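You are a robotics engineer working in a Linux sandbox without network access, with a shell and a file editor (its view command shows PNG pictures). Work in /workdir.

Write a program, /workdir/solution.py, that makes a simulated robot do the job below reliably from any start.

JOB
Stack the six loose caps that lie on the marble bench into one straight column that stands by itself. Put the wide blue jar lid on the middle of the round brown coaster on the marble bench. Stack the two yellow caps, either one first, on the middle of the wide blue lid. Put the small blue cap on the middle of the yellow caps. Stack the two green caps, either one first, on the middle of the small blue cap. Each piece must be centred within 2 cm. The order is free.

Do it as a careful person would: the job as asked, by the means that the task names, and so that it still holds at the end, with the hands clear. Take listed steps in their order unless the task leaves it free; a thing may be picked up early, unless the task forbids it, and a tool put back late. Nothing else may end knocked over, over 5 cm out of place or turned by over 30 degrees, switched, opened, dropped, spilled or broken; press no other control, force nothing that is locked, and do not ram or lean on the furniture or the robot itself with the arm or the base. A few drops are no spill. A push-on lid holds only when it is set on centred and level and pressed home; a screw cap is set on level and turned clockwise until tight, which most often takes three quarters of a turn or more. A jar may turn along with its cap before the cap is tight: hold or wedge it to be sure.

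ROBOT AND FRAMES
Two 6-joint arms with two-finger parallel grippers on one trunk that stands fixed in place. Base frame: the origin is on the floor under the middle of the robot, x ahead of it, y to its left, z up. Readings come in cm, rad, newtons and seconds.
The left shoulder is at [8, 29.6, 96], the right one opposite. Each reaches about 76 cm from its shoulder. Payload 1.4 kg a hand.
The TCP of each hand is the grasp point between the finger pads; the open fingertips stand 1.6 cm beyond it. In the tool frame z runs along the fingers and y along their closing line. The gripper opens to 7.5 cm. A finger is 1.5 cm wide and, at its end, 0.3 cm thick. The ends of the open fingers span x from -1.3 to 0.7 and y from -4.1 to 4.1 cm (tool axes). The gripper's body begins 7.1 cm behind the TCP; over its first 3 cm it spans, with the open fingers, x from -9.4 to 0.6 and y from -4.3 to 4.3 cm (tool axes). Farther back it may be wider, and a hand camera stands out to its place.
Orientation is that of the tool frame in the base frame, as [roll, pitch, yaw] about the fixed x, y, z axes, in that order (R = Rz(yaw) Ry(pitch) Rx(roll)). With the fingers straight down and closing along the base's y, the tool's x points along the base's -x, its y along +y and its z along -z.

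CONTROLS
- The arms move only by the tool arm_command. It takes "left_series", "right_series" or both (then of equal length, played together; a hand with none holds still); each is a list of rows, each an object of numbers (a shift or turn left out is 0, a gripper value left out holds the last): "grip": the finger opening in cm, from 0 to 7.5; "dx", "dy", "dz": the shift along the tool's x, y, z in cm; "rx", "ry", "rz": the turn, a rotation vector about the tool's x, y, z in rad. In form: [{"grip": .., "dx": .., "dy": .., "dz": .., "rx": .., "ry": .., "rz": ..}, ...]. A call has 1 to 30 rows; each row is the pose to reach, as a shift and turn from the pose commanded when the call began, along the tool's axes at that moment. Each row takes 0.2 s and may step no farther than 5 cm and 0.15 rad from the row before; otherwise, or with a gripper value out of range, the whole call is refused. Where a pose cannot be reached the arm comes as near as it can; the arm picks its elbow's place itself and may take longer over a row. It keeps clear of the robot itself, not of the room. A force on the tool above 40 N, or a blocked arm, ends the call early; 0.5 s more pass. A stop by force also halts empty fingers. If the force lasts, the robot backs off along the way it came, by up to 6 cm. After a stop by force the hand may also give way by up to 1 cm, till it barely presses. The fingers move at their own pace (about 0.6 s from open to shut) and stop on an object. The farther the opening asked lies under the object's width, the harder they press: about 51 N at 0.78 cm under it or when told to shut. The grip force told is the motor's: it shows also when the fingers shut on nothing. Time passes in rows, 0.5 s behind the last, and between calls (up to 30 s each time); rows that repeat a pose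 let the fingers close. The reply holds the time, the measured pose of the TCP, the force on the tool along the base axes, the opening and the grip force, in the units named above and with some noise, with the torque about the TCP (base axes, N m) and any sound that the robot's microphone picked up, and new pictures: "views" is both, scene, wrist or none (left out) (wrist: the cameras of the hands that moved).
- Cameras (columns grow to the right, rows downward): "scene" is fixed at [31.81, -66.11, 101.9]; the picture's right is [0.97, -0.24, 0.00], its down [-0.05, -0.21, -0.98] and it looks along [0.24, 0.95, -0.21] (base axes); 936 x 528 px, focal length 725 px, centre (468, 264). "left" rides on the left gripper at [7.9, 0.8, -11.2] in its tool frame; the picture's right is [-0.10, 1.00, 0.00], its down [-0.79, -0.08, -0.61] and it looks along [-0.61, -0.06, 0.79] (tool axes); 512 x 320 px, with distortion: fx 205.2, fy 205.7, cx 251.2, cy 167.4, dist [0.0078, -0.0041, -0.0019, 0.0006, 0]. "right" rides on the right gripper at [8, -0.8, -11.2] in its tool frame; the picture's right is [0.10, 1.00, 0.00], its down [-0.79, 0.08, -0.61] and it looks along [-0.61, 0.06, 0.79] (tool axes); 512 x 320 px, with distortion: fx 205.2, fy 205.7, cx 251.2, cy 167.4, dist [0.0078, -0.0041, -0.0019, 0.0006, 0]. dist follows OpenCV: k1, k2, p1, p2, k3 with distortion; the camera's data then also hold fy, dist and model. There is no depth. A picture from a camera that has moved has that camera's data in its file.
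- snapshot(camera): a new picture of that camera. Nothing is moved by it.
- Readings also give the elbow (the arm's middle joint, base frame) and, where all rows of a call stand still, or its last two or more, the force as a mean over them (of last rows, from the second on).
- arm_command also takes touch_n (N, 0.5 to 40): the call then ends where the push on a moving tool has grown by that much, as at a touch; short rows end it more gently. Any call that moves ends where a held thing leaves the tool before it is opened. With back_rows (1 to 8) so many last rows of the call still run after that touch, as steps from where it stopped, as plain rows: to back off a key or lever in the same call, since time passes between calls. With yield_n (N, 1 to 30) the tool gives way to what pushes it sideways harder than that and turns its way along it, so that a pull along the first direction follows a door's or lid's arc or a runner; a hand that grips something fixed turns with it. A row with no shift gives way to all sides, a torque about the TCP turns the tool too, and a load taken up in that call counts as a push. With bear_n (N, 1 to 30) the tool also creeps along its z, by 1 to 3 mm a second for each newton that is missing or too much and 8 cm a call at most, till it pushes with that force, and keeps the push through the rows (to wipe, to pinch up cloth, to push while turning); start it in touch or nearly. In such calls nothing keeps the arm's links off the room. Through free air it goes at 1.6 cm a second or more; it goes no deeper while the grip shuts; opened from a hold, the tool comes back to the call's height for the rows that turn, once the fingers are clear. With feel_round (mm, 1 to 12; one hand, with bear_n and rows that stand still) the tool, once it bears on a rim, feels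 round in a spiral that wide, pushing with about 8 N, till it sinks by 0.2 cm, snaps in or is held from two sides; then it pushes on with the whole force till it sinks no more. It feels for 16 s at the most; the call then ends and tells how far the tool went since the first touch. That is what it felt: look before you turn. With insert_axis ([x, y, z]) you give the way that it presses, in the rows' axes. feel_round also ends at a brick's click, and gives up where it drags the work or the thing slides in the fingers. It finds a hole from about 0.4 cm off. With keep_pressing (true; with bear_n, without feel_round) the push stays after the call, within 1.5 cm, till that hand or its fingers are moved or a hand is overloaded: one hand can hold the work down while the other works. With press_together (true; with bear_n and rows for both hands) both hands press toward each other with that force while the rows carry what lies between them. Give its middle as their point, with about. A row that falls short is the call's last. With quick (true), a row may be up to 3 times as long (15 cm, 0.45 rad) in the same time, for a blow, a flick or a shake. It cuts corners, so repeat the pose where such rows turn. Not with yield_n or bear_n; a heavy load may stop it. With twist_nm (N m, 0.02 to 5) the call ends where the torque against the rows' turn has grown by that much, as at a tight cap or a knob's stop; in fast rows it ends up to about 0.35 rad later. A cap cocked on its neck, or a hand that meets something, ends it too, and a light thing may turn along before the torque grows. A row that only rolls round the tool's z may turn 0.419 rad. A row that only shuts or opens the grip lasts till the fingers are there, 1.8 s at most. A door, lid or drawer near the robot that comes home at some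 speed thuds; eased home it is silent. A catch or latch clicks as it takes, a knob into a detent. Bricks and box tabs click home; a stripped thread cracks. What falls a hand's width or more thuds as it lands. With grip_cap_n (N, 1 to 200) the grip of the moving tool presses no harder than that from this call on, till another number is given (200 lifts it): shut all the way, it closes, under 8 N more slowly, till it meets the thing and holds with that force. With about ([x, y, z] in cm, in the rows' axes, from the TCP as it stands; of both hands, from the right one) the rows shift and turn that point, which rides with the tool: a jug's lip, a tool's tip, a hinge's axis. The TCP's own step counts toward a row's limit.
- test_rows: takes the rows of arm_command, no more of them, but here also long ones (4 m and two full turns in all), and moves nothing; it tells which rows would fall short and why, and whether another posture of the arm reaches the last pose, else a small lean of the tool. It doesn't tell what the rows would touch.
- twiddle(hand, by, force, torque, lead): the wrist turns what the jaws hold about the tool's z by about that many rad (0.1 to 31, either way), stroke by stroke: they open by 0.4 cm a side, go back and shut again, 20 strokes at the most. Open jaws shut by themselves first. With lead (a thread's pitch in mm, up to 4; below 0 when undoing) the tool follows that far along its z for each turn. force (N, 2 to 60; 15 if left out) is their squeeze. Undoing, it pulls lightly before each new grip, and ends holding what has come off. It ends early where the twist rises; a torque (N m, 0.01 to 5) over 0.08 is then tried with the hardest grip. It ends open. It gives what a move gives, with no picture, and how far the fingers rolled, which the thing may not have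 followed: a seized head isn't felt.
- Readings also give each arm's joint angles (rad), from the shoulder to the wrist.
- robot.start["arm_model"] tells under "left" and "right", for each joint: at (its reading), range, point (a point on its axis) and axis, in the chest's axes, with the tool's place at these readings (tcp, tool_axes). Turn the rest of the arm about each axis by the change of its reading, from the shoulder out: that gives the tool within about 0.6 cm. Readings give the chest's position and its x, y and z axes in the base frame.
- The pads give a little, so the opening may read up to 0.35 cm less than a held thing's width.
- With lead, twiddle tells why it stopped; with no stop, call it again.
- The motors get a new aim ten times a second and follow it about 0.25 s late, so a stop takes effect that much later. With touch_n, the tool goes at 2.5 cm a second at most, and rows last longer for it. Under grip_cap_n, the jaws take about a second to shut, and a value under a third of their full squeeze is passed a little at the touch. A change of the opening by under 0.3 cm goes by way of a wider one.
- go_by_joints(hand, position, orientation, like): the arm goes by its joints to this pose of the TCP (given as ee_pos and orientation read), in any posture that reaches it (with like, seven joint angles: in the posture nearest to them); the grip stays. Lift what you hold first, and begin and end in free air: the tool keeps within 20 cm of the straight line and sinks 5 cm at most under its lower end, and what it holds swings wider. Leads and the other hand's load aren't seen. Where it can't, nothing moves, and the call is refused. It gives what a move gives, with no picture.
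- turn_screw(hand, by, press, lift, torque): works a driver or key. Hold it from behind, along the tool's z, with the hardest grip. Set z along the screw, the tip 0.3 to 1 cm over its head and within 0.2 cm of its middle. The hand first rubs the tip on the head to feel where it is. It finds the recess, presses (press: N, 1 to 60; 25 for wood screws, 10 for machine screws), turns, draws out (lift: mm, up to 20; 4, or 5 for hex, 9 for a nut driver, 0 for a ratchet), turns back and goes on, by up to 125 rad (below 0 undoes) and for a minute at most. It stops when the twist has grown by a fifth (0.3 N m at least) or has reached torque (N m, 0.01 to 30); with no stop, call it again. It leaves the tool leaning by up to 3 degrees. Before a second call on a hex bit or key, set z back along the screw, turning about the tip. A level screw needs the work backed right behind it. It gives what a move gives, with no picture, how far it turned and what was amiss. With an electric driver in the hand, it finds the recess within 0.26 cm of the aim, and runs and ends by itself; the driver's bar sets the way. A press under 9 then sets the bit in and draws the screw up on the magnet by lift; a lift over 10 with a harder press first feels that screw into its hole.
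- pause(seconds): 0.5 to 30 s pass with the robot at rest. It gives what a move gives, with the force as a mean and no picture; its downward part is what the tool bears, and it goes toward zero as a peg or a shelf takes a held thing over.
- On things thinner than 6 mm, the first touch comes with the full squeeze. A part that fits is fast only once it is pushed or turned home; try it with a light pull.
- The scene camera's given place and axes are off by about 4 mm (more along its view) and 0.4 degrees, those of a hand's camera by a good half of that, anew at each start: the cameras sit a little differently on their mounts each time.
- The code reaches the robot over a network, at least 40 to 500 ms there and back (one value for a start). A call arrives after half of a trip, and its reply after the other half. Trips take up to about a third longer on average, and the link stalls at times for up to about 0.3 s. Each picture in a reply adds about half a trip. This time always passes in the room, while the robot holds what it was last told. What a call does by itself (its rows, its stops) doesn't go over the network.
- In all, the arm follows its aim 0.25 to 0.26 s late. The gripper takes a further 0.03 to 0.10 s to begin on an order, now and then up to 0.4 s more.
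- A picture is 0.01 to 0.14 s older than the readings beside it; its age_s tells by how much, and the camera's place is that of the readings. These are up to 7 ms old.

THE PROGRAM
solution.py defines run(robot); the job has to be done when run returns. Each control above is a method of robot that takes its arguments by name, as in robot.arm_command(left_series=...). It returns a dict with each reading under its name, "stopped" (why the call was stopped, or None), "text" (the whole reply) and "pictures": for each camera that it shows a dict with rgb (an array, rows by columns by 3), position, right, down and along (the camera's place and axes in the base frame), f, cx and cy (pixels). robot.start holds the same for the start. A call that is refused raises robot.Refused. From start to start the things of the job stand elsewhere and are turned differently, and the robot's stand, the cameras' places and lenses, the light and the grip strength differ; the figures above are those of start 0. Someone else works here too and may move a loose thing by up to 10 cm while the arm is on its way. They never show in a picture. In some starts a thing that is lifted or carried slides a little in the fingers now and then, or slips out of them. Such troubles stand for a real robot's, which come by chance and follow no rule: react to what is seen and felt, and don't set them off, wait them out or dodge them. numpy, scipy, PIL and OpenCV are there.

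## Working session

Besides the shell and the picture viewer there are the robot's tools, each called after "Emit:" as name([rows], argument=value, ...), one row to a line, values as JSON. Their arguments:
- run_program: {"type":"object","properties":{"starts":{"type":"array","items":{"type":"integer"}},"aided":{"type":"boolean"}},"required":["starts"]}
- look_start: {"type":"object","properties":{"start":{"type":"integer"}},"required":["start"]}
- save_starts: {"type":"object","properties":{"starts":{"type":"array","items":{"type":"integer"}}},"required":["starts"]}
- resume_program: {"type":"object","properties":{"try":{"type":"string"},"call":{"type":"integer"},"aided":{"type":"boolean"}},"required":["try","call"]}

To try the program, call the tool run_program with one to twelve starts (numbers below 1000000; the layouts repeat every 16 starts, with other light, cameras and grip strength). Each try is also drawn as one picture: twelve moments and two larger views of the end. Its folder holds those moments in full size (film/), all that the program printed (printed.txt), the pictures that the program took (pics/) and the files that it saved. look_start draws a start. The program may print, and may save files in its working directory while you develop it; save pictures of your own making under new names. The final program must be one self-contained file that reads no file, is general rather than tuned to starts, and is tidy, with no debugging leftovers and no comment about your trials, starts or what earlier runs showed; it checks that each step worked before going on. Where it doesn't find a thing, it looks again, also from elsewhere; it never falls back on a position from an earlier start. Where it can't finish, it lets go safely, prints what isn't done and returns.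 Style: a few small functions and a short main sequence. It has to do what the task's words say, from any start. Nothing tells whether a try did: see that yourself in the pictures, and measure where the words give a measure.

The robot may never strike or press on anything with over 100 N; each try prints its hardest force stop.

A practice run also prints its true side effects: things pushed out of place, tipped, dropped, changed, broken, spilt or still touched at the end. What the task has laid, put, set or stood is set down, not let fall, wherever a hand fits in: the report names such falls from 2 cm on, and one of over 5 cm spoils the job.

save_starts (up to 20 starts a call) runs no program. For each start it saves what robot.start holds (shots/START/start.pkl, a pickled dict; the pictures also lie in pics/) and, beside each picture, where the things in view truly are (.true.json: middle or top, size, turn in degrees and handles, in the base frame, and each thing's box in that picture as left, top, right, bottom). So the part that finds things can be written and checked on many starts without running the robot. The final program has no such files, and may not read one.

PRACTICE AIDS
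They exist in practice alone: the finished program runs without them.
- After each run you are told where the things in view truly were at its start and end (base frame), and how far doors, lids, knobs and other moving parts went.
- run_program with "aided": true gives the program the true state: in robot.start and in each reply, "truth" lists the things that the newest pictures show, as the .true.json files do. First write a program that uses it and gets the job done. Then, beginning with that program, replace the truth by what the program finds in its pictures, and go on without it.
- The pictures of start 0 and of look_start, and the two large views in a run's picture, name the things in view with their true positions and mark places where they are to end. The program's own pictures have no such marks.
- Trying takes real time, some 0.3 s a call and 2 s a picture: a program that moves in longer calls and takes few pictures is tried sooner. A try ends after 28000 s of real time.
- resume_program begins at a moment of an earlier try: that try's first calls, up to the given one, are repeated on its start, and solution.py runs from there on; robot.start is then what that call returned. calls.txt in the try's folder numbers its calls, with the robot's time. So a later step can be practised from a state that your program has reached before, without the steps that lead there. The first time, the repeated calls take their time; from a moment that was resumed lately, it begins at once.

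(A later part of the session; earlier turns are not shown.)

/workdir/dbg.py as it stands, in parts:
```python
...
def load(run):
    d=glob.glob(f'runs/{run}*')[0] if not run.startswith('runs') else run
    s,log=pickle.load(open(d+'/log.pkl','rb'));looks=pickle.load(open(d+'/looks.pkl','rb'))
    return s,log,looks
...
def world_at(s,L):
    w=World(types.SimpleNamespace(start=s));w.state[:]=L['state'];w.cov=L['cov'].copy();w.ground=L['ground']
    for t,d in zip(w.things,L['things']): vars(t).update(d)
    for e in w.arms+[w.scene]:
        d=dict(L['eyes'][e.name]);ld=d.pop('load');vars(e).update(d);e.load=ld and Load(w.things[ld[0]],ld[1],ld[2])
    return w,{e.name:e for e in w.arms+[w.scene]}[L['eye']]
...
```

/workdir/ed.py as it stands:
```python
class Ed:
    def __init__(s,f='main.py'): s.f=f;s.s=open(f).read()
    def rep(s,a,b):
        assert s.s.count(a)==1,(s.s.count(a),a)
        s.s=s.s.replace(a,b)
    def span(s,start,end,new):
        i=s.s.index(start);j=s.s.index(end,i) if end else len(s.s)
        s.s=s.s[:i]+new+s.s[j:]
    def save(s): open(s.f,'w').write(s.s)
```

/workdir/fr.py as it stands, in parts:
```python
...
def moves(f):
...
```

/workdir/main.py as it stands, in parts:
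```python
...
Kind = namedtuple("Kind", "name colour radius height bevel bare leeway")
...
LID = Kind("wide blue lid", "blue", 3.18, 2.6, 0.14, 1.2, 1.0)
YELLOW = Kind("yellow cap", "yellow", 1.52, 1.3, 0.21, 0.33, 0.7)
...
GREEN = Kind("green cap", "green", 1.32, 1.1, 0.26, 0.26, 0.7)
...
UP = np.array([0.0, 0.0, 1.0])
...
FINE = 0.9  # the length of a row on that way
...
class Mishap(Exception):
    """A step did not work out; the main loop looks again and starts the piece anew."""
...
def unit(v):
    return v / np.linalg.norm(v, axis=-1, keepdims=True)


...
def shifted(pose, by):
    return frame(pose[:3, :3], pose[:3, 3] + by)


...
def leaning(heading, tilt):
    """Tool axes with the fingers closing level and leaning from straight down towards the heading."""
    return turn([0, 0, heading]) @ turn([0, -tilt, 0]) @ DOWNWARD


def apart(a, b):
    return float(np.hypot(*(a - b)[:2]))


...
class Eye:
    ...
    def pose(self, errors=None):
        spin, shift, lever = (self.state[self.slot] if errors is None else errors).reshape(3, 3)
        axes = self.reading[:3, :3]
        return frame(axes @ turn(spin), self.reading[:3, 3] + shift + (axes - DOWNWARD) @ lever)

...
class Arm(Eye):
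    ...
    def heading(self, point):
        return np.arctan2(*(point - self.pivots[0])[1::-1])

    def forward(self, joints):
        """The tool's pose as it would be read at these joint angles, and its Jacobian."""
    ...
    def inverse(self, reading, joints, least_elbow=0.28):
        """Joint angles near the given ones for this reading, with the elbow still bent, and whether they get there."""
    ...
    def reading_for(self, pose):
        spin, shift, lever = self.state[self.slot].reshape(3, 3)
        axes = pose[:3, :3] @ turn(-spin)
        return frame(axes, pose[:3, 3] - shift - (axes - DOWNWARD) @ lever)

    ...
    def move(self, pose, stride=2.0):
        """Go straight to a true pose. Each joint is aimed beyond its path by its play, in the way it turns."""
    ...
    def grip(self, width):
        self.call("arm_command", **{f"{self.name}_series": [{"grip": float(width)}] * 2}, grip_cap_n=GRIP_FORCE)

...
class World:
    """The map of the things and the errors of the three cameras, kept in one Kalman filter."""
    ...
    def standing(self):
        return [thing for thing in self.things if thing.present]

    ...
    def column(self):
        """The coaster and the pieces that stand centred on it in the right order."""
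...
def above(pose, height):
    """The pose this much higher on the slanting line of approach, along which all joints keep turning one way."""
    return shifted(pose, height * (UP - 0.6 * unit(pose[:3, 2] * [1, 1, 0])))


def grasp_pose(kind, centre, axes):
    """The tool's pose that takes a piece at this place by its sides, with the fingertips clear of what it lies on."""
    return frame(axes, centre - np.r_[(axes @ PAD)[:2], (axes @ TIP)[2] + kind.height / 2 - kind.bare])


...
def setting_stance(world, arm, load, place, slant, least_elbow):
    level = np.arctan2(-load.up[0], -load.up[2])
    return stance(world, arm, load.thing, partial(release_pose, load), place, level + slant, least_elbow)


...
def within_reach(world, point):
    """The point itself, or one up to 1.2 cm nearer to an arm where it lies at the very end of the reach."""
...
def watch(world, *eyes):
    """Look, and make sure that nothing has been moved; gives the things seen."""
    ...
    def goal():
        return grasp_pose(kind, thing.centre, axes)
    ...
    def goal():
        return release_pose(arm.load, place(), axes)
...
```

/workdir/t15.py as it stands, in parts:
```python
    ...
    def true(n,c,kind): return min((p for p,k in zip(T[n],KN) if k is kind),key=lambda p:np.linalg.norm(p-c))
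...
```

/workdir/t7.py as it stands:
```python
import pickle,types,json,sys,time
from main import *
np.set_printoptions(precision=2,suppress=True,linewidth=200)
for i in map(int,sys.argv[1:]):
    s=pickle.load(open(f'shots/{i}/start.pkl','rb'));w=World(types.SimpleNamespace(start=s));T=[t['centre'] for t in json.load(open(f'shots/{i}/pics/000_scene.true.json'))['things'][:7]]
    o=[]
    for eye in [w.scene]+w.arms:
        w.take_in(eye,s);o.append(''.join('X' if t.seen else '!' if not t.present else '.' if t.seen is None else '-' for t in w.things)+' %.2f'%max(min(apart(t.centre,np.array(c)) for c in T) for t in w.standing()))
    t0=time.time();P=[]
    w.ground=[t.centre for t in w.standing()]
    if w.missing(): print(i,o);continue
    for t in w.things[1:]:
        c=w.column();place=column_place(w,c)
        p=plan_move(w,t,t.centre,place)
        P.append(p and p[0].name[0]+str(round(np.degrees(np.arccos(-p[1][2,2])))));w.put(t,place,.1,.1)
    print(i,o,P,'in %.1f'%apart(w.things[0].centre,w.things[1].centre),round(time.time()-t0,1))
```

```bash
cd /workdir && cat > t21.py <<'E'
from replay import *
import fr
np.set_printoptions(precision=2,suppress=True,linewidth=200,formatter={'float':lambda x:'%5.2f'%x})
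R=pickle.load(open('err.pkl','rb'))
for run in ('011_start4','011_start16','011_start12','011_start9','010_start6','011_start13'):
    s,log,looks=load(run)
    for r in R:
        if r['run']==run and r['q'][2]<0.74:
            L=[l for l in looks if l['n']<=r['n']][-1];w,_=world_at(s,L);a=next((a for a in w.arms if a.load),None)
            if a is None: continue
            a.reading=a.forward(r['q'])[0];qt,ok=a.inverse(a.pose(),r['q'],0.0)
            print(run,r['n'],'q',r['q'][1:4],'qtrue',qt[1:4],ok,'e',r['e'],'de',r['de'],'spin',np.degrees(w.state[a.slot][:3]),'gap %.1f'%r['gap'])
E
python t21.py
```

```text
011_start4 159 q [ 1.38  0.65  0.17] qtrue [ 1.36  0.72  0.24] False e [-0.75  1.52 -2.98] de [-0.03 -0.09 -0.03] spin [-0.63  6.97 -0.87] gap 1.1
011_start16 33 q [ 1.39  0.68  0.10] qtrue [ 1.51  0.44  0.29] True e [-0.50  0.45 -1.62] de [-0.18 -0.06  0.05] spin [-1.42  4.16  1.29] gap 0.8
011_start16 35 q [ 1.47  0.50  0.13] qtrue [ 1.37  0.71  0.10] False e [-2.01  0.27 -3.99] de [-1.51 -0.18 -2.37] spin [-1.45  4.15  1.26] gap 0.0
011_start16 36 q [ 1.41  0.64  0.12] qtrue [ 1.54  0.37  0.32] True e [ 0.18  0.45 -0.17] de [ 2.19  0.19  3.82] spin [-1.45  4.15  1.26] gap 2.4
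011_start16 37 q [ 1.47  0.50  0.14] qtrue [ 1.83  0.00  0.58] False e [-2.05  0.12 -3.76] de [-2.23 -0.33 -3.59] spin [-1.45  4.15  1.26] gap 0.0
011_start16 38 q [ 1.41  0.64  0.12] qtrue [ 1.55  0.35  0.34] True e [ 0.28  0.46  0.07] de [ 2.33  0.34  3.83] spin [-1.45  4.15  1.26] gap 2.6
011_start16 39 q [ 1.46  0.51  0.13] qtrue [ 1.71  0.00  0.48] False e [-2.08  0.23 -4.04] de [-2.36 -0.23 -4.11] spin [-1.45  4.15  1.26] gap 0.0
011_start16 40 q [ 1.40  0.65  0.11] qtrue [ 1.53  0.39  0.32] True e [ 0.58  0.40  0.61] de [ 2.66  0.18  4.65] spin [-1.45  4.15  1.26] gap 3.4
011_start16 41 q [ 1.47  0.48  0.13] qtrue [ 1.52  0.38  0.26] False e [-2.35  0.22 -4.69] de [-2.93 -0.18 -5.31] spin [-1.45  4.15  1.26] gap 0.0
011_start16 42 q [ 1.41  0.63  0.12] qtrue [ 1.55  0.35  0.34] True e [-0.36  0.41 -1.20] de [ 1.98  0.19  3.49] spin [-1.45  4.15  1.26] gap 1.2
011_start16 43 q [ 1.47  0.50  0.14] qtrue [ 1.39  0.67  0.12] False e [-1.97  0.18 -3.75] de [-1.61 -0.23 -2.55] spin [-1.45  4.15  1.26] gap 0.0
011_start16 44 q [ 1.41  0.62  0.14] qtrue [ 1.59  0.26  0.39] True e [ 0.40  0.44  0.40] de [ 2.38  0.26  4.15] spin [-1.45  4.15  1.26] gap 3.1
011_start16 54 q [ 1.40  0.66  0.10] qtrue [ 1.50  0.46  0.27] True e [-0.48  0.07 -1.59] de [-0.10 -0.24  0.11] spin [-1.32  4.14  1.38] gap 1.1
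011_start16 56 q [ 1.46  0.53  0.12] qtrue [ 1.64  0.16  0.39] False e [-1.84  0.32 -3.65] de [-1.37  0.25 -2.06] spin [-1.31  4.17  1.46] gap 0.0
011_start16 57 q [ 1.45  0.61  0.15] qtrue [ 1.75  0.00  0.54] False e [ 0.42  0.09  0.63] de [ 2.26 -0.23  4.28] spin [-1.31  4.17  1.46] gap 1.0
011_start16 58 q [ 1.48  0.47  0.14] qtrue [ 1.55  0.32  0.29] False e [-2.43  0.17 -4.68] de [-2.85  0.08 -5.31] spin [-1.31  4.17  1.46] gap 0.0
011_start16 59 q [ 1.41  0.62  0.12] qtrue [ 1.55  0.34  0.33] True e [ 0.16  0.16 -0.11] de [ 2.59 -0.02  4.57] spin [-1.31  4.17  1.46] gap 2.8
011_start16 60 q [ 1.46  0.50  0.13] qtrue [ 1.83  0.00  0.58] False e [-2.16  0.42 -4.23] de [-2.32  0.27 -4.12] spin [-1.31  4.17  1.46] gap 0.0
011_start16 61 q [ 1.42  0.61  0.12] qtrue [ 1.57  0.31  0.34] True e [-0.13  0.09 -0.70] de [ 2.03 -0.33  3.53] spin [-1.31  4.17  1.46] gap 2.2
011_start16 62 q [ 1.48  0.47  0.14] qtrue [ 1.42  0.61  0.14] False e [-2.22  0.32 -4.25] de [-2.10  0.23 -3.55] spin [-1.31  4.17  1.46] gap 0.0
011_start16 63 q [ 1.42  0.62  0.12] qtrue [ 1.56  0.34  0.33] True e [ 0.24  0.06  0.08] de [ 2.46 -0.26  4.33] spin [-1.31  4.17  1.46] gap 2.5
011_start16 64 q [ 1.47  0.51  0.13] qtrue [ 1.56  0.33  0.30] False e [-1.80  0.35 -3.45] de [-2.03  0.30 -3.53] spin [-1.31  4.17  1.46] gap 0.0
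011_start16 65 q [ 1.41  0.63  0.12] qtrue [ 1.55  0.36  0.32] True e [-0.14  0.14 -0.79] de [ 1.65 -0.22  2.66] spin [-1.31  4.17  1.46] gap 1.9
011_start16 75 q [ 1.41  0.65  0.10] qtrue [ 1.53  0.41  0.29] True e [-0.61  0.50 -1.68] de [-0.30  0.31 -0.04] spin [-1.40  4.22  1.44] gap 0.6
011_start16 77 q [ 1.49  0.47  0.14] qtrue [ 1.53  0.39  0.26] False e [-2.16  0.01 -3.98] de [-1.55 -0.49 -2.30] spin [-1.44  4.25  1.47] gap 0.0
011_start16 78 q [ 1.41  0.63  0.12] qtrue [ 1.55  0.34  0.34] True e [ 0.43  0.48  0.42] de [ 2.60  0.48  4.40] spin [-1.44  4.25  1.47] gap 3.0
011_start16 79 q [ 1.47  0.52  0.13] qtrue [ 1.73  0.00  0.50] False e [-1.67  0.00 -3.11] de [-2.10 -0.48 -3.53] spin [-1.44  4.25  1.47] gap 0.0
011_start16 80 q [ 1.42  0.63  0.14] qtrue [ 1.57  0.33  0.37] True e [ 0.65  0.48  0.93] de [ 2.32  0.48  4.04] spin [-1.44  4.25  1.47] gap 2.4
011_start16 81 q [ 1.47  0.50  0.13] qtrue [ 1.52  0.40  0.26] False e [-2.04 -0.00 -4.01] de [-2.69 -0.48 -4.94] spin [-1.44  4.25  1.47] gap 0.0
011_start16 82 q [ 1.41  0.62  0.12] qtrue [ 1.56  0.30  0.35] True e [-0.25  0.44 -0.97] de [ 1.79  0.44  3.03] spin [-1.44  4.25  1.47] gap 2.5
011_start16 83 q [ 1.46  0.52  0.13] qtrue [ 1.54  0.38  0.27] False e [-1.85  0.18 -3.66] de [-1.60 -0.26 -2.68] spin [-1.44  4.25  1.47] gap 0.0
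011_start16 84 q [ 1.44  0.62  0.14] qtrue [ 1.61  0.28  0.39] True e [ 0.25  0.41  0.12] de [ 2.10  0.23  3.78] spin [-1.44  4.25  1.47] gap 0.6
011_start16 85 q [ 1.48  0.46  0.14] qtrue [ 1.51  0.40  0.25] False e [-2.56  0.06 -4.85] de [-2.81 -0.35 -4.97] spin [-1.44  4.25  1.47] gap 0.0
011_start16 86 q [ 1.41  0.64  0.11] qtrue [ 1.55  0.36  0.33] True e [ 0.42  0.50  0.33] de [ 2.98  0.45  5.18] spin [-1.44  4.25  1.47] gap 2.9
011_start16 96 q [ 1.40  0.68  0.08] qtrue [ 1.51  0.46  0.26] True e [-0.43  0.25 -1.57] de [-0.11 -0.07  0.13] spin [-1.37  4.26  1.49] gap 0.6
011_start16 98 q [ 1.46  0.52  0.12] qtrue [ 1.71  0.00  0.47] False e [-1.93  0.32 -3.96] de [-1.50  0.08 -2.39] spin [-1.38  4.29  1.54] gap 0.0
011_start16 99 q [ 1.41  0.65  0.11] qtrue [ 1.54  0.38  0.32] True e [ 0.08  0.15 -0.37] de [ 2.01 -0.18  3.59] spin [-1.38  4.29  1.54] gap 2.0
011_start16 100 q [ 1.46  0.53  0.12] qtrue [ 1.69  0.06  0.44] False e [-1.70  0.41 -3.61] de [-1.78  0.26 -3.24] spin [-1.38  4.29  1.54] gap 0.0
011_start16 101 q [ 1.41  0.65  0.12] qtrue [ 1.54  0.38  0.33] True e [ 0.31  0.13  0.08] de [ 2.01 -0.28  3.69] spin [-1.38  4.29  1.54] gap 2.1
011_start16 102 q [ 1.47  0.51  0.12] qtrue [ 1.71  0.00  0.47] False e [-2.02  0.46 -4.05] de [-2.33  0.33 -4.13] spin [-1.38  4.29  1.54] gap 0.0
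011_start16 103 q [ 1.41  0.63  0.12] qtrue [ 1.56  0.32  0.35] True e [-0.07  0.17 -0.56] de [ 1.95 -0.29  3.49] spin [-1.38  4.29  1.54] gap 2.3
011_start16 104 q [ 1.46  0.52  0.12] qtrue [ 1.70  0.01  0.47] False e [-1.92  0.38 -3.95] de [-1.85  0.21 -3.39] spin [-1.38  4.29  1.54] gap 0.0
011_start16 105 q [ 1.40  0.66  0.11] qtrue [ 1.53  0.41  0.32] True e [ 0.44  0.20  0.14] de [ 2.36 -0.18  4.09] spin [-1.38  4.29  1.54] gap 2.3
011_start16 106 q [ 1.45  0.55  0.12] qtrue [ 1.62  0.20  0.38] False e [-1.61  0.43 -3.37] de [-2.05  0.23 -3.51] spin [-1.38  4.29  1.54] gap 0.0
011_start16 107 q [ 1.40  0.67  0.10] qtrue [ 1.52  0.43  0.30] True e [ 0.25  0.16 -0.02] de [ 1.86 -0.26  3.35] spin [-1.38  4.29  1.54] gap 2.5
011_start16 117 q [ 1.39  0.68  0.08] qtrue [ 1.50  0.47  0.26] True e [-0.44  0.40 -1.63] de [-0.10  0.22 -0.03] spin [-1.31  4.28  1.49] gap 1.0
011_start16 119 q [ 1.46  0.52  0.12] qtrue [ 1.73  0.00  0.50] False e [-2.01  0.14 -4.09] de [-1.56 -0.26 -2.46] spin [-1.40  4.32  1.49] gap 0.0
011_start16 120 q [ 1.40  0.66  0.10] qtrue [ 1.52  0.41  0.30] True e [ 0.18  0.44 -0.30] de [ 2.18  0.30  3.79] spin [-1.40  4.32  1.49] gap 2.4
011_start16 121 q [ 1.46  0.54  0.11] qtrue [ 1.51  0.43  0.24] False e [-1.71  0.25 -3.48] de [-1.89 -0.19 -3.18] spin [-1.40  4.32  1.49] gap 0.0
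011_start16 122 q [ 1.41  0.66  0.12] qtrue [ 1.53  0.40  0.32] True e [ 0.27  0.44 -0.16] de [ 1.98  0.19  3.32] spin [-1.40  4.32  1.49] gap 1.7
011_start16 123 q [ 1.46  0.53  0.12] qtrue [ 1.51  0.43  0.24] False e [-1.76  0.14 -3.70] de [-2.03 -0.31 -3.54] spin [-1.40  4.32  1.49] gap 0.0
011_start16 124 q [ 1.41  0.65  0.11] qtrue [ 1.54  0.39  0.32] True e [ 0.19  0.47 -0.20] de [ 1.95  0.33  3.50] spin [-1.40  4.32  1.49] gap 2.0
011_start16 125 q [ 1.47  0.54  0.13] qtrue [ 1.38  0.73  0.11] False e [-1.22  0.25 -2.41] de [-1.41 -0.22 -2.21] spin [-1.40  4.32  1.49] gap 0.0
011_start16 126 q [ 1.47  0.54  0.14] qtrue [ 1.51  0.47  0.25] False e [-0.94  0.28 -1.71] de [ 0.28  0.03  0.70] spin [-1.40  4.32  1.49] gap 0.3
011_start16 150 q [ 1.36  0.71  0.09] qtrue [ 1.54  0.33  0.36] True e [-0.54  0.33 -1.52] de [-0.11 -0.15 -0.10] spin [-0.97  4.25  1.83] gap -0.1
011_start16 170 q [ 1.26  0.72  0.21] qtrue [ 1.52  0.20  0.56] False e [-0.67  0.17 -1.50] de [-0.15  0.08  0.13] spin [-1.21  4.16  1.50] gap 2.3
011_start16 172 q [ 1.35  0.60  0.26] qtrue [ 1.49  0.32  0.48] False e [-1.12  0.08 -1.89] de [-0.45 -0.08 -0.39] spin [-1.21  4.18  1.48] gap 0.3
011_start16 174 q [ 1.43  0.39  0.30] qtrue [ 1.62  0.00  0.56] False e [-3.42  0.04 -5.42] de [-2.31 -0.04 -3.53] spin [-1.23  4.17  1.46] gap -0.0
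011_start16 175 q [ 1.41  0.45  0.23] qtrue [ 1.50  0.27  0.39] False e [-3.00  0.18 -4.87] de [ 0.42  0.14  0.55] spin [-1.23  4.17  1.46] gap 0.5
011_start16 176 q [ 1.23  0.69  0.19] qtrue [ 1.58  0.00  0.62] False e [ 0.78  0.10  1.87] de [ 3.78 -0.08  6.74] spin [-1.23  4.17  1.46] gap 9.7
011_start16 241 q [ 1.35  0.65  0.15] qtrue [ 1.54  0.28  0.40] False e [-0.78  0.39 -1.55] de [-0.21 -0.12 -0.02] spin [-0.74  3.71  1.06] gap 0.5
011_start16 294 q [ 1.30  0.70  0.16] qtrue [ 1.53  0.25  0.45] False e [-0.30  0.14 -1.68] de [-0.20 -0.05 -0.09] spin [-1.21  3.85  1.46] gap 0.3
011_start16 319 q [ 1.28  0.70  0.18] qtrue [ 1.59  0.08  0.56] False e [-0.27  0.19 -1.60] de [-0.05  0.09  0.09] spin [-1.22  4.03  1.21] gap 0.4
011_start16 341 q [ 1.22  0.73  0.20] qtrue [ 1.43  0.32  0.48] False e [-0.44  0.13 -1.65] de [-0.05  0.02 -0.07] spin [-1.49  4.20  0.95] gap 1.3
011_start16 343 q [ 1.29  0.64  0.23] qtrue [ 1.56  0.06  0.61] False e [-0.66  0.22 -1.62] de [-0.22  0.09  0.03] spin [-1.52  4.15  0.94] gap 0.2
011_start12 33 q [ 1.42  0.63  0.22] qtrue [ 1.33  0.80  0.11] True e [-0.33  0.05  0.52] de [-0.14  0.07 -0.05] spin [ 0.08 -1.71  1.71] gap 1.2
011_start12 35 q [ 1.49  0.52  0.26] qtrue [ 1.38  0.73  0.12] True e [-0.37 -0.30  0.44] de [-0.05 -0.34 -0.08] spin [ 0.09 -1.71  1.72] gap 0.1
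011_start12 59 q [ 1.41  0.61  0.26] qtrue [ 1.34  0.74  0.16] True e [-0.21 -0.31  0.55] de [-0.01 -0.34  0.10] spin [ 0.31 -1.62  1.89] gap 0.1
011_start12 60 q [ 1.35  0.71  0.22] qtrue [ 1.29  0.82  0.14] True e [-0.27  0.09  0.36] de [-0.06  0.40 -0.18] spin [ 0.31 -1.62  1.89] gap 0.3
011_start12 61 q [ 1.40  0.61  0.25] qtrue [ 1.33  0.74  0.16] True e [-0.27 -0.13  0.47] de [ 0.00 -0.22  0.11] spin [ 0.31 -1.62  1.89] gap 0.5
011_start12 62 q [ 1.41  0.61  0.25] qtrue [ 1.34  0.74  0.15] True e [-0.21 -0.00  0.40] de [ 0.06  0.13 -0.08] spin [ 0.31 -1.62  1.89] gap -0.1
011_start12 84 q [ 1.31  0.73  0.22] qtrue [ 1.25  0.85  0.13] True e [-0.54 -0.34  0.62] de [-0.00  0.10  0.00] spin [ 0.12 -1.81  1.78] gap 1.2
011_start12 86 q [ 1.37  0.63  0.26] qtrue [ 1.31  0.77  0.16] True e [-0.58 -0.38  0.58] de [-0.04 -0.04 -0.04] spin [ 0.14 -1.81  1.77] gap 0.2
011_start12 111 q [ 1.33  0.65  0.28] qtrue [ 1.28  0.77  0.19] True e [-0.49 -0.41  0.43] de [-0.07 -0.08 -0.07] spin [-0.31 -1.78  1.90] gap 0.2
011_start12 135 q [ 1.29  0.69  0.28] qtrue [ 1.24  0.78  0.21] True e [-0.25 -0.24  0.51] de [-0.01  0.09  0.02] spin [ 0.04 -1.58  1.72] gap 0.2
011_start12 159 q [ 1.25  0.72  0.29] qtrue [ 1.21  0.80  0.23] True e [-0.25 -0.10  0.37] de [-0.08  0.27 -0.09] spin [-0.29 -1.41  1.88] gap 0.2
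011_start9 198 q [ 1.21  0.67  0.63] qtrue [ 1.26  0.58  0.70] True e [-0.94  0.36 -0.62] de [-0.11 -0.08 -0.09] spin [-1.36  1.70  1.18] gap 1.4
011_start9 200 q [ 1.29  0.55  0.67] qtrue [ 1.38  0.38  0.78] True e [-1.07  0.43 -0.64] de [-0.13  0.08 -0.02] spin [-1.34  1.68  1.21] gap 0.4
010_start6 61 q [ 1.38  0.70  0.05] qtrue [ 1.40  0.67  0.10] True e [-0.28  0.35 -0.61] de [ 0.10 -0.22  0.03] spin [-0.05  1.94  0.60] gap 0.1
011_start13 35 q [ 1.28  0.73  0.52] qtrue [ 1.43  0.44  0.73] True e [-0.71  0.70 -1.13] de [-0.17  0.03  0.12] spin [-1.21  3.94  1.33] gap 0.1
```

```bash
cd /workdir && cat > t22.py <<'E'
import pickle,types,json,sys
from main import *
np.set_printoptions(precision=2,suppress=True,linewidth=220,formatter={'float':lambda x:'%4.2f'%x})
for i in range(16):
    s=pickle.load(open(f'shots/{i}/start.pkl','rb'));w=World(types.SimpleNamespace(start=s));T=json.load(open(f'shots/{i}/pics/000_scene.true.json'))['things'][:7]
    c=np.array(next(t['centre'] for t in T if t['name']=='coaster'))
    a=min(w.arms,key=lambda a:apart(a.pivots[0],c))
    def q3(k,p,t):
        q,ok=a.inverse(grasp_pose(k,p,leaning(a.heading(p),np.radians(t))),a.zero,0.05);return q[2]*ok
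    out=[]
    if apart(a.pivots[0],c)>60:
      for z,k,ts in((73.9,LID,(55,58,61,64)),(75.85,YELLOW,(52,55,58,61)),(80.75,GREEN,(52,55,58,61))):
        for inward in(0,1):
            p=np.r_[c[:2],z]+inward*unit((a.pivots[0]-c)*[1,1,0])
            out.append(np.array([q3(k,p,t) for t in ts]))
    far=max(min(apart(b.pivots[0],np.array(t['centre'])) for b in w.arms) for t in T if t['name']=='lid')
    print(i,a.name,c[:2],'%.1f far %.1f'%(apart(a.pivots[0],c),far),*out)
E
python t22.py
```

```text
0 left [73.20 6.70] 71.1 far 62.3 [0.51 0.69 0.81 0.90] [0.72 0.84 0.93 1.01] [0.00 0.53 0.71 0.83] [0.54 0.73 0.86 0.95] [0.00 0.51 0.71 0.85] [0.49 0.72 0.86 0.97]
1 left [69.70 7.50] 67.6 far 62.3 [1.04 1.12 1.18 1.24] [1.13 1.20 1.27 1.32] [0.94 1.05 1.13 1.20] [1.05 1.14 1.21 1.28] [0.92 1.04 1.13 1.21] [1.03 1.13 1.22 1.29]
2 left [65.70 4.30] 65.0 far 57.6 [1.26 1.33 1.38 1.43] [1.34 1.40 1.45 1.49] [1.19 1.27 1.34 1.39] [1.27 1.34 1.41 1.46] [1.17 1.26 1.34 1.40] [1.26 1.34 1.41 1.47]
3 right [60.40 -2.90] 60.8 far 56.0 [1.56 1.61 1.65 1.69] [1.62 1.67 1.71 1.75] [1.50 1.56 1.62 1.67] [1.57 1.62 1.68 1.72] [1.49 1.56 1.62 1.67] [1.55 1.62 1.68 1.73]
4 left [68.10 3.70] 67.4 far 56.1 [1.05 1.13 1.19 1.25] [1.14 1.21 1.27 1.32] [0.95 1.05 1.14 1.21] [1.06 1.15 1.22 1.29] [0.94 1.05 1.14 1.22] [1.04 1.14 1.22 1.30]
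5 right [65.60 -1.10] 66.2 far 56.0 [1.16 1.23 1.29 1.34] [1.24 1.31 1.36 1.41] [1.08 1.17 1.24 1.30] [1.17 1.25 1.32 1.38] [1.06 1.16 1.24 1.31] [1.15 1.24 1.32 1.39]
6 right [69.10 -3.60] 68.4 far 56.1 [0.94 1.03 1.11 1.17] [1.05 1.13 1.19 1.25] [0.84 0.95 1.05 1.12] [0.96 1.06 1.14 1.21] [0.82 0.94 1.05 1.13] [0.94 1.05 1.14 1.22]
7 right [68.90 -5.70] 67.4 far 57.6 [1.05 1.13 1.19 1.25] [1.14 1.21 1.27 1.33] [0.96 1.06 1.14 1.21] [1.06 1.15 1.22 1.29] [0.94 1.05 1.14 1.22] [1.04 1.14 1.23 1.30]
8 right [52.80 -3.30] 53.9 far 51.3
9 right [60.50 -0.10] 62.2 far 51.2 [1.47 1.52 1.57 1.61] [1.53 1.58 1.63 1.67] [1.41 1.47 1.53 1.58] [1.48 1.54 1.59 1.64] [1.39 1.47 1.53 1.59] [1.46 1.53 1.60 1.65]
10 right [60.90 -5.40] 60.2 far 57.6 [1.60 1.65 1.69 1.73] [1.66 1.70 1.75 1.78] [1.54 1.60 1.65 1.70] [1.60 1.66 1.71 1.76] [1.53 1.60 1.66 1.71] [1.59 1.66 1.72 1.77]
11 right [53.10 -3.40] 54.1 far 52.9
12 left [70.40 4.70] 69.2 far 57.6 [0.85 0.95 1.03 1.10] [0.97 1.06 1.13 1.19] [0.73 0.86 0.97 1.05] [0.87 0.98 1.07 1.14] [0.70 0.85 0.97 1.06] [0.85 0.97 1.07 1.16]
13 left [60.60 0.30] 62.2 far 57.6 [1.47 1.52 1.57 1.61] [1.53 1.59 1.63 1.67] [1.41 1.47 1.53 1.58] [1.48 1.54 1.59 1.64] [1.39 1.47 1.53 1.59] [1.46 1.53 1.60 1.65]
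14 right [72.20 -8.40] 69.7 far 62.3 [0.79 0.90 0.98 1.05] [0.92 1.01 1.08 1.15] [0.64 0.80 0.91 1.00] [0.81 0.93 1.02 1.10] [0.61 0.79 0.92 1.02] [0.78 0.92 1.02 1.11]
15 right [53.80 -2.00] 55.4 far 51.2
```

```bash
cd /workdir && cat > t23.py <<'E'
from replay import *
import fr
np.set_printoptions(precision=1,suppress=True,linewidth=200,formatter={'float':lambda x:'%5.1f'%x})
for run in ('011_start9','011_start12','011_start13','011_start14','011_start4','010_start6'):
    s,log,looks=load(run);w,_=world_at(s,looks[-2]);A={a.name:a for a in w.arms};X=[]
    for m in fr.moves(f'runs/{run}/log.pkl'):
        a=A[m['h']]
        if m['grip'] or m['stopped'] or len(m['path'])>5 or m['q'][2]>1.1: continue
        def true(q):
            a.reading=a.forward(q)[0];return a.inverse(a.pose(),q,0.05)
        (q,ok),(aim,ok2),(q0,_)=true(m['q']),true(m['a']),true(m['q0'])
        if ok and ok2 and q[2]>.4: X.append((m['q']-m['q0'],m['a']-m['q'],aim-q))
    X=np.array(X)*1e3;print(run,np.degrees(w.state[a.slot][:3]))
    for sg in(1,-1):
        K=X[sg*X[:,0,1]>15];print('  ',sg,len(K),'read',K[:,1,1:4].mean(0),K[:,1,1:4].std(0),'true',K[:,2,1:4].mean(0),K[:,2,1:4].std(0))
E
python t23.py
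```

```text
011_start9 [ -1.3   2.4   1.2]
   1 35 read [ 13.5  -7.4   1.8] [  5.9  11.0   7.5] true [ 14.0  -8.7   2.7] [  6.4  12.1   7.9]
   -1 20 read [-17.8   6.9  -2.9] [  4.9  12.8   9.9] true [-18.9   9.4  -4.4] [  6.6  16.8  12.1]
011_start12 [ -0.2  -1.4   1.9]
   1 21 read [ 15.4 -11.5   2.0] [  6.4  14.0   8.4] true [ 14.7  -9.8   1.1] [  5.5  12.0   7.6]
   -1 14 read [-16.3   5.6  -2.4] [  5.6   9.4   7.0] true [-16.1   5.1  -2.2] [  5.3   8.5   6.8]
011_start13 [ -1.6   4.1   0.9]
   1 17 read [ 14.7  -9.6   4.6] [  3.5   7.7   7.2] true [ 16.7 -14.2   7.3] [  5.3  11.4   9.2]
   -1 8 read [-18.4  11.7  -9.3] [  4.9  10.7   9.6] true [-20.4  16.8 -12.4] [  7.8  16.5  12.4]
011_start14 [ -1.1   4.1   1.8]
   1 23 read [ 16.3 -13.8   7.8] [  3.8   7.7   5.5] true [ 18.1 -17.8  10.2] [  4.5   9.4   6.6]
   -1 11 read [-16.4   4.7  -4.1] [  2.5   7.4   6.8] true [-17.0   6.6  -5.5] [  2.9   8.8   7.5]
011_start4 [ -0.6   6.6  -1.5]
   1 10 read [ 17.0 -16.4  12.9] [  3.4   6.7   5.4] true [ 27.7 -39.3  25.0] [  9.7  19.9  11.4]
   -1 17 read [-19.1  11.4 -14.9] [  4.7   9.9   7.2] true [-25.4  25.7 -22.8] [ 10.5  23.2  13.3]
010_start6 [  1.1   0.6  -3.3]
   1 18 read [ 17.3 -18.7  12.5] [  4.6   9.9   8.3] true [ 17.5 -19.3  12.9] [  5.0  10.7   8.7]
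   -1 7 read [-16.3   5.3  -5.8] [  3.5   6.9   4.4] true [-16.4   5.8  -6.2] [  3.6   7.1   4.5]
```

```bash
cd /workdir && cp main.py main_v3.py && cat > e1.py <<'E'
from ed import Ed
e=Ed()
e.rep('''YELLOW = Kind("yellow cap", "yellow", 1.52, 1.3, 0.21, 0.33, 0.7)
BLUE = Kind("small blue cap", "blue", 1.53, 1.3, 0.24, 0.33, 0.7)
GREEN = Kind("green cap", "green", 1.32, 1.1, 0.26, 0.26, 0.7)''','''YELLOW = Kind("yellow cap", "yellow", 1.52, 1.3, 0.21, 0.33, 0.55)
BLUE = Kind("small blue cap", "blue", 1.53, 1.3, 0.24, 0.33, 0.7)
GREEN = Kind("green cap", "green", 1.32, 1.1, 0.26, 0.26, 0.55)''')
e.rep('''EFFORTS = ((0.8, 0), (0.5, 0), (0.5, 0.07), (0.45, 0.15))  #''','''AIR = 0.3  # left under a piece as it is let go, so that the hand never drags the column
EFFORTS = ((0.85, 0), (0.65, 0), (0.65, 0.06), (0.6, 0.11), (0.45, 0.15))  #''')
e.rep('''        return self.inverse(self.reading_for(pose), self.zero, least_elbow)[1]
''','''        return self.inverse(pose, self.zero, least_elbow)[1] and self.inverse(self.reading_for(pose), self.zero, least_elbow - 0.1)[1]
''')
e.rep('''    lift = max(0.06 + 0.8 * kind.radius * np.hypot(*(axes @ load.up)[:2]), 0.42 - bare)
''','''    lift = max(AIR + 0.6 * kind.radius * np.hypot(*(axes @ load.up)[:2]), AIR + 0.25 - bare)
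''')
e.rep('''    """The point itself, or one up to 1.2 cm nearer to an arm where it lies at the very end of the reach."""
    for inward in np.arange(0, 1.3, 0.2):''','''    """The point itself, or one up to 1 cm nearer to an arm where it lies at the very end of the reach."""
    for inward in np.linspace(0, 1, 6):''')
e.rep("leaning(arm.heading(point), 0.98)), 0.5):","leaning(arm.heading(point), 0.96)), 0.75):")
e.rep('''    axis = np.mean([t.centre for t in column[1:]], 0) if column[1:] else within_reach(world, column[0].centre)
''','''    centres = [thing.centre for thing in column[1:]]
    axis = (np.mean(centres, 0) + centres[-1]) / 2 if centres else within_reach(world, column[0].centre)
''')
e.rep('''def pick_up(world, arm, thing, axes):''','''def line_up(world, arm, goal, within):
    """Close in on goal(), which follows the map; where friction leaves the hand too far off, rise and try anew."""
    for attempt in range(8):
        arm.move(goal(), FINE)
        watch(world, arm)
        miss = arm.miss(goal())
        if np.hypot(*miss[:2]) < within + 0.025 * attempt and abs(miss[2]) < 0.2 + 0.025 * attempt:
            return
        arm.move(shifted(arm.pose(), 1.0 * UP), FINE)
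        arm.move(above(goal(), 1.4), FINE)
    raise Mishap(f"the {arm.name} hand does not line up")


def pick_up(world, arm, thing, axes):''')
e.span('''    for attempt in range(5):
        arm.move(goal(), FINE)
        watch(world, arm)
        if (np.abs''','''    arm.grip(0)''','''    line_up(world, arm, goal, 0.3)
''')
e.span('''    for attempt in range(5):
        arm.move(goal(), FINE)
        if np.hypot''','''    for under in world.standing():''','''    line_up(world, arm, goal, 0.6 * thing.kind.radius / LID.radius - 0.05)
''')
e.rep('''        for slant in np.radians([0, 3, 6, 9, 12]):
            axes = setting_stance(world, arm, arm.load, place, slant, 0.38)''','''        for least_elbow, slant in EFFORTS + ((0.4, 0.22),):
            axes = setting_stance(world, arm, arm.load, place, slant, least_elbow - 0.05)''')
e.rep("0.6 * thing.kind.radius / LID.radius - 0.05","0.35 if thing.kind is LID else 0.22")
e.save()
E
python e1.py && python t7.py 0 1 2 3 4 5 6 7 8 9 10 11 12 13 14 15
```

```text
0 ['XXXXXXX 0.52', '.XXXXXX 0.25', '.X.XXXX 0.21'] ['l55', 'l52', 'l52', None, 'l52', 'l52'] in 1.0 1.9
1 ['XXXXXXX 1.20', 'XX-XXX. 0.82', '.X..XXX 0.62'] ['l52', 'l52', 'l52', None, 'l52', 'l52'] in 0.0 1.0
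2 ['XXXXXXX 0.53', 'XX.XXXX 0.34', '.XXXXXX 0.15'] ['l43', 'l43', 'l43', 'l49', 'l46', 'l46'] in 0.0 0.3
3 ['XXXXXXX 0.37', 'XXXXX.. 0.36', 'XXXXXXX 0.33'] ['r37', 'l40', 'r34', 'r34', 'r37', 'r37'] in 0.0 0.2
4 ['XXXXXXX 0.95', '.X.XXXX 0.62', '.X.XXXX 0.73'] ['l52', 'l52', 'l52', 'r52', 'l52', 'l52'] in 0.0 0.8
5 ['XXX!XXX 0.53', 'XX.XXXX 0.40', 'XX-XXXX 0.20'] ['r49', 'l52', 'r49', 'r49', 'r49', 'r49'] in 0.0 0.4
6 ['XXXXXXX 0.60', '.XXXXXX 0.33', 'XX.XXXX 0.33'] ['r55', 'l52', 'r52', 'r49', 'r49', 'r49'] in 0.0 1.2
7 ['XXXXXXX 1.18', 'XX-XX.. 0.70', 'XXXXXXX 0.80'] ['r52', 'r52', 'r52', 'r52', 'r52', 'r52'] in 0.0 0.4
8 ['XXXXXXX 0.38', 'XXXXXXX 0.28', 'XXXXXXX 0.29'] ['l25', 'r22', 'l25', 'r22', 'r22', 'r22'] in 0.0 0.1
9 ['XXXXXXX 0.88', '.XXXXXX 0.40', '.XXXXXX 0.35'] ['r37', 'r37', 'l40', 'r37', 'r40', 'r40'] in 0.0 0.2
10 ['XXXXXXX 0.71', 'XXXXXXX 0.52', 'XXXXXXX 0.43'] ['r34', 'l46', 'r34', 'r34', 'r34', 'r34'] in 0.0 0.2
11 ['XXXXXXX 0.36', 'XXXXXXX 0.56', 'XXXXXXX 0.43'] ['r22', 'l28', 'r22', 'r22', 'r22', 'r22'] in 0.0 0.1
12 ['XXXXXXX 0.61', 'XX-X... 0.59', '.X-XX.X 0.15'] ['l55', 'l52', 'l52', 'l52', 'l52', 'l52'] in 0.0 1.0
13 ['XXXXXXX 0.45', '.XX..XX 0.41', 'XX..XXX 0.43'] ['l37', 'l37', 'l37', 'r40', 'l40', 'l40'] in 0.0 0.2
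14 ['XXXXXXX 0.96', 'XX.XXXX 0.24', 'XX..XXX 0.21'] ['r52', None, 'r52', 'r52', 'r52', 'r49'] in 0.0 1.6
15 ['XXXXXXX 0.89', 'XXX.XXX 0.25', 'XXXXXXX 0.30'] ['l25', 'r22', 'l25', 'r22', 'r22', 'r22'] in 0.0 0.1
```

```bash
cd /workdir && cat main.py dev.py > solution.py
```

```text
(no output)
```

Emit:
run_program(starts=[32,17,20,25,28,30,22,24], aided=true)

```text
start 32: the program ran to its end; ended at 303 s after 262 calls; force stops 0; side effects: none; picture: runs/012_start32/film.png
truly, at the start (base frame, cm): lid middle [53.0, 20.0, 73.3], turned -90.0 degrees; coaster middle [73.2, 6.7, 72.3], turned 91.0 degrees; lid middle [65.0, 20.0, 72.6], turned -90.0 degrees; lid middle [50.0, 9.0, 72.6], turned -90.0 degrees; lid middle [65.0, -10.0, 72.6], turned -90.0 degrees; lid middle [50.0, -2.0, 72.5], turned -90.0 degrees; lid middle [55.0, -10.0, 72.5], turned -90.0 degrees
truly, at the end (base frame, cm): lid middle [72.3, 6.6, 73.9], turned -98.0 degrees; coaster middle [73.2, 6.7, 72.3], turned 91.0 degrees; lid middle [72.5, 6.5, 75.8], turned -100.0 degrees; lid middle [72.5, 6.5, 77.1], turned -84.0 degrees; lid middle [72.5, 6.4, 78.4], turned -76.0 degrees; lid middle [72.4, 6.5, 80.7], turned -73.0 degrees; lid middle [72.4, 6.5, 79.6], turned -70.0 degrees
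truly, parts that move: top chest drawer slides from 0 (shut) to 343 (open) mm: 0 at the start, 0 to 0 on the way, 0 at the end; middle chest drawer slides from 0 (shut) to 343 (open) mm: 0 at the start, 0 to 0 on the way, 0 at the end; left low cupboard door turns from 0 (shut) to 108 (open) degrees: 0 at the start, 0 to 0 on the way, 0 at the end
The six caps stand in one column on the coaster.

start 17: the program ran to its end; ended at 251 s after 213 calls; force stops 0; side effects: none; picture: runs/012_start17/film.png
truly, at the start (base frame, cm): lid middle [53.0, 20.0, 73.3], turned -90.0 degrees; coaster middle [69.7, 7.5, 72.3], turned 129.0 degrees; lid middle [65.0, 20.0, 72.6], turned -90.0 degrees; lid middle [50.0, 9.0, 72.6], turned -90.0 degrees; lid middle [65.0, -10.0, 72.6], turned -90.0 degrees; lid middle [50.0, -2.0, 72.5], turned -90.0 degrees; lid middle [55.0, -10.0, 72.5], turned -90.0 degrees
truly, at the end (base frame, cm): lid middle [69.8, 7.5, 73.9], turned -97.0 degrees; coaster middle [69.7, 7.5, 72.3], turned 129.0 degrees; lid middle [69.7, 7.6, 75.8], turned -100.0 degrees; lid middle [69.7, 7.6, 77.1], turned -84.0 degrees; lid middle [69.7, 7.6, 78.4], turned -71.0 degrees; lid middle [69.6, 7.7, 79.6], turned -73.0 degrees; lid middle [69.3, 7.8, 80.7], turned -70.0 degrees
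truly, parts that move: top chest drawer slides from 0 (shut) to 343 (open) mm: 0 at the start, 0 to 0 on the way, 0 at the end; middle chest drawer slides from 0 (shut) to 343 (open) mm: 0 at the start, 0 to 0 on the way, 0 at the end; left low cupboard door turns from 0 (shut) to 108 (open) degrees: 0 at the start, 0 to 0 on the way, 0 at the end
The six caps stand in one column on the coaster.

start 20: the program ran to its end; ended at 256 s after 203 calls; force stops 0; side effects: none; picture: runs/012_start20/film.png
truly, at the start (base frame, cm): lid middle [48.0, 15.0, 73.3], turned -90.0 degrees; coaster middle [68.1, 3.7, 72.3], turned -90.0 degrees; lid middle [60.0, 15.0, 72.6], turned -90.0 degrees; lid middle [45.0, 4.0, 72.6], turned -90.0 degrees; lid middle [60.0, -15.0, 72.6], turned -90.0 degrees; lid middle [45.0, -7.0, 72.5], turned -90.0 degrees; lid middle [50.0, -15.0, 72.5], turned -90.0 degrees
truly, at the end (base frame, cm): lid middle [68.1, 3.6, 73.9], turned -94.0 degrees; coaster middle [68.1, 3.7, 72.3], turned -90.0 degrees; lid middle [68.2, 3.6, 75.8], turned -98.0 degrees; lid middle [68.4, 3.6, 77.1], turned -79.0 degrees; lid middle [68.5, 3.8, 78.4], turned -77.0 degrees; lid middle [68.2, 3.7, 79.6], turned -70.0 degrees; lid middle [68.0, 3.8, 80.7], turned -68.0 degrees
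truly, parts that move: top chest drawer slides from 0 (shut) to 343 (open) mm: 0 at the start, 0 to 0 on the way, 0 at the end; middle chest drawer slides from 0 (shut) to 343 (open) mm: 0 at the start, 0 to 0 on the way, 0 at the end; left low cupboard door turns from 0 (shut) to 108 (open) degrees: 0 at the start, 0 to 0 on the way, 0 at the end
The six caps stand in one column on the coaster.

start 25: the program ran to its end; ended at 179 s after 171 calls; force stops 0; side effects: none; picture: runs/012_start25/film.png
truly, at the start (base frame, cm): lid middle [43.0, 15.0, 73.3], turned -90.0 degrees; coaster middle [60.5, -0.1, 72.3], turned 168.0 degrees; lid middle [55.0, 15.0, 72.6], turned -90.0 degrees; lid middle [40.0, 4.0, 72.6], turned -90.0 degrees; lid middle [55.0, -15.0, 72.6], turned -90.0 degrees; lid middle [40.0, -7.0, 72.5], turned -90.0 degrees; lid middle [45.0, -15.0, 72.5], turned -90.0 degrees
truly, at the end (base frame, cm): lid middle [60.8, 0.2, 73.9], turned -111.0 degrees; coaster middle [60.5, -0.1, 72.3], turned 168.0 degrees; lid middle [61.0, 0.0, 75.8], turned -102.0 degrees; lid middle [61.1, 0.3, 77.1], turned -104.0 degrees; lid middle [61.0, 0.5, 78.4], turned -77.0 degrees; lid middle [61.0, 0.5, 80.7], turned -95.0 degrees; lid middle [60.9, 0.5, 79.6], turned -82.0 degrees
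truly, parts that move: top chest drawer slides from 0 (shut) to 343 (open) mm: 0 at the start, 0 to 0 on the way, 0 at the end
The six caps stand in one column on the coaster.

start 28: the program ran to its end; ended at 208 s after 217 calls; force stops 0; side effects: none; picture: runs/012_start28/film.png
truly, at the start (base frame, cm): lid middle [48.0, 20.0, 73.3], turned -90.0 degrees; coaster middle [70.4, 4.7, 72.3], turned -34.0 degrees; lid middle [60.0, 20.0, 72.6], turned -90.0 degrees; lid middle [45.0, 9.0, 72.6], turned -90.0 degrees; lid middle [60.0, -10.0, 72.6], turned -90.0 degrees; lid middle [45.0, -2.0, 72.5], turned -90.0 degrees; lid middle [50.0, -10.0, 72.5], turned -90.0 degrees
truly, at the end (base frame, cm): lid middle [70.6, 4.6, 73.9], turned -98.0 degrees; coaster middle [70.4, 4.7, 72.3], turned -34.0 degrees; lid middle [70.5, 4.6, 75.8], turned -102.0 degrees; lid middle [70.5, 4.5, 77.1], turned -84.0 degrees; lid middle [70.4, 4.7, 78.4], turned -75.0 degrees; lid middle [70.1, 4.7, 80.7], turned -72.0 degrees; lid middle [70.3, 4.5, 79.6], turned -69.0 degrees
truly, parts that move: top chest drawer slides from 0 (shut) to 343 (open) mm: 0 at the start, 0 to 0 on the way, 0 at the end; middle chest drawer slides from 0 (shut) to 343 (open) mm: 0 at the start, 0 to 0 on the way, 0 at the end; left low cupboard door turns from 0 (shut) to 108 (open) degrees: 0 at the start, 0 to 0 on the way, 0 at the end
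the yellow cap is not where it was; looking again
The six caps stand in one column on the coaster.

start 30: the program ran to its end; ended at 271 s after 206 calls; force stops 0; side effects: none; picture: runs/012_start30/film.png
truly, at the start (base frame, cm): lid middle [53.0, 10.0, 73.3], turned -90.0 degrees; coaster middle [72.2, -8.4, 72.3], turned 18.0 degrees; lid middle [65.0, 10.0, 72.6], turned -90.0 degrees; lid middle [50.0, -1.0, 72.6], turned -90.0 degrees; lid middle [65.0, -20.0, 72.6], turned -90.0 degrees; lid middle [50.0, -12.0, 72.5], turned -90.0 degrees; lid middle [55.0, -20.0, 72.5], turned -90.0 degrees
truly, at the end (base frame, cm): lid middle [72.3, -8.6, 73.9], turned -112.0 degrees; coaster middle [72.2, -8.4, 72.3], turned 18.0 degrees; lid middle [72.0, -8.8, 75.8], turned -123.0 degrees; lid middle [72.2, -8.8, 77.1], turned -106.0 degrees; lid middle [72.1, -8.9, 78.4], turned -82.0 degrees; lid middle [72.0, -9.0, 80.7], turned -95.0 degrees; lid middle [72.0, -9.0, 79.6], turned -84.0 degrees
truly, parts that move: top chest drawer slides from 0 (shut) to 343 (open) mm: 0 at the start, 0 to 0 on the way, 0 at the end; left low cupboard door turns from 0 (shut) to 108 (open) degrees: 0 at the start, 0 to 0 on the way, 0 at the end
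The six caps stand in one column on the coaster.

start 22: the program ran to its end; ended at 180 s after 183 calls; force stops 0; side effects: none; picture: runs/012_start22/film.png
truly, at the start (base frame, cm): lid middle [48.0, 15.0, 73.3], turned -90.0 degrees; coaster middle [69.1, -3.6, 72.3], turned -166.0 degrees; lid middle [60.0, 15.0, 72.6], turned -90.0 degrees; lid middle [45.0, 4.0, 72.6], turned -90.0 degrees; lid middle [60.0, -15.0, 72.6], turned -90.0 degrees; lid middle [45.0, -7.0, 72.5], turned -90.0 degrees; lid middle [50.0, -15.0, 72.5], turned -90.0 degrees
truly, at the end (base frame, cm): lid middle [69.2, -3.6, 73.9], turned -114.0 degrees; coaster middle [69.1, -3.6, 72.3], turned -166.0 degrees; lid middle [69.1, -3.6, 75.8], turned -102.0 degrees; lid middle [69.4, -3.7, 77.1], turned -109.0 degrees; lid middle [69.3, -3.5, 78.4], turned -82.0 degrees; lid middle [69.2, -3.6, 80.7], turned -98.0 degrees; lid middle [69.0, -3.6, 79.6], turned -86.0 degrees
truly, parts that move: top chest drawer slides from 0 (shut) to 343 (open) mm: 0 at the start, 0 to 0 on the way, 0 at the end
The six caps stand in one column on the coaster.

start 24: the program ran to its end; ended at 231 s after 188 calls; force stops 0; side effects: none; picture: runs/012_start24/film.png
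truly, at the start (base frame, cm): lid middle [43.0, 15.0, 73.3], turned -90.0 degrees; coaster middle [52.8, -3.3, 72.3], turned 15.0 degrees; lid middle [55.0, 15.0, 72.6], turned -90.0 degrees; lid middle [40.0, 4.0, 72.6], turned -90.0 degrees; lid middle [55.0, -15.0, 72.6], turned -90.0 degrees; lid middle [40.0, -7.0, 72.5], turned -90.0 degrees; lid middle [45.0, -15.0, 72.5], turned -90.0 degrees; top chest drawer middle [52.0, 29.8, 53.8], slid to 0.0 (shut 0.0, open 34.3)
truly, at the end (base frame, cm): lid middle [53.1, -3.6, 73.9], turned -106.0 degrees; coaster middle [52.8, -3.3, 72.3], turned 15.0 degrees; lid middle [53.4, -3.6, 77.1], turned -108.0 degrees; lid middle [53.3, -3.5, 75.8], turned -106.0 degrees; lid middle [53.2, -3.6, 78.4], turned -78.0 degrees; lid middle [53.4, -3.7, 79.6], turned -95.0 degrees; lid middle [53.1, -4.0, 80.7], turned -82.0 degrees
truly, parts that move: top chest drawer slides from 0 (shut) to 343 (open) mm: 0 at the start, 0 to 0 on the way, 0 at the end; middle chest drawer slides from 0 (shut) to 343 (open) mm: 0 at the start, 0 to 0 on the way, 0 at the end
The six caps stand in one column on the coaster.
```

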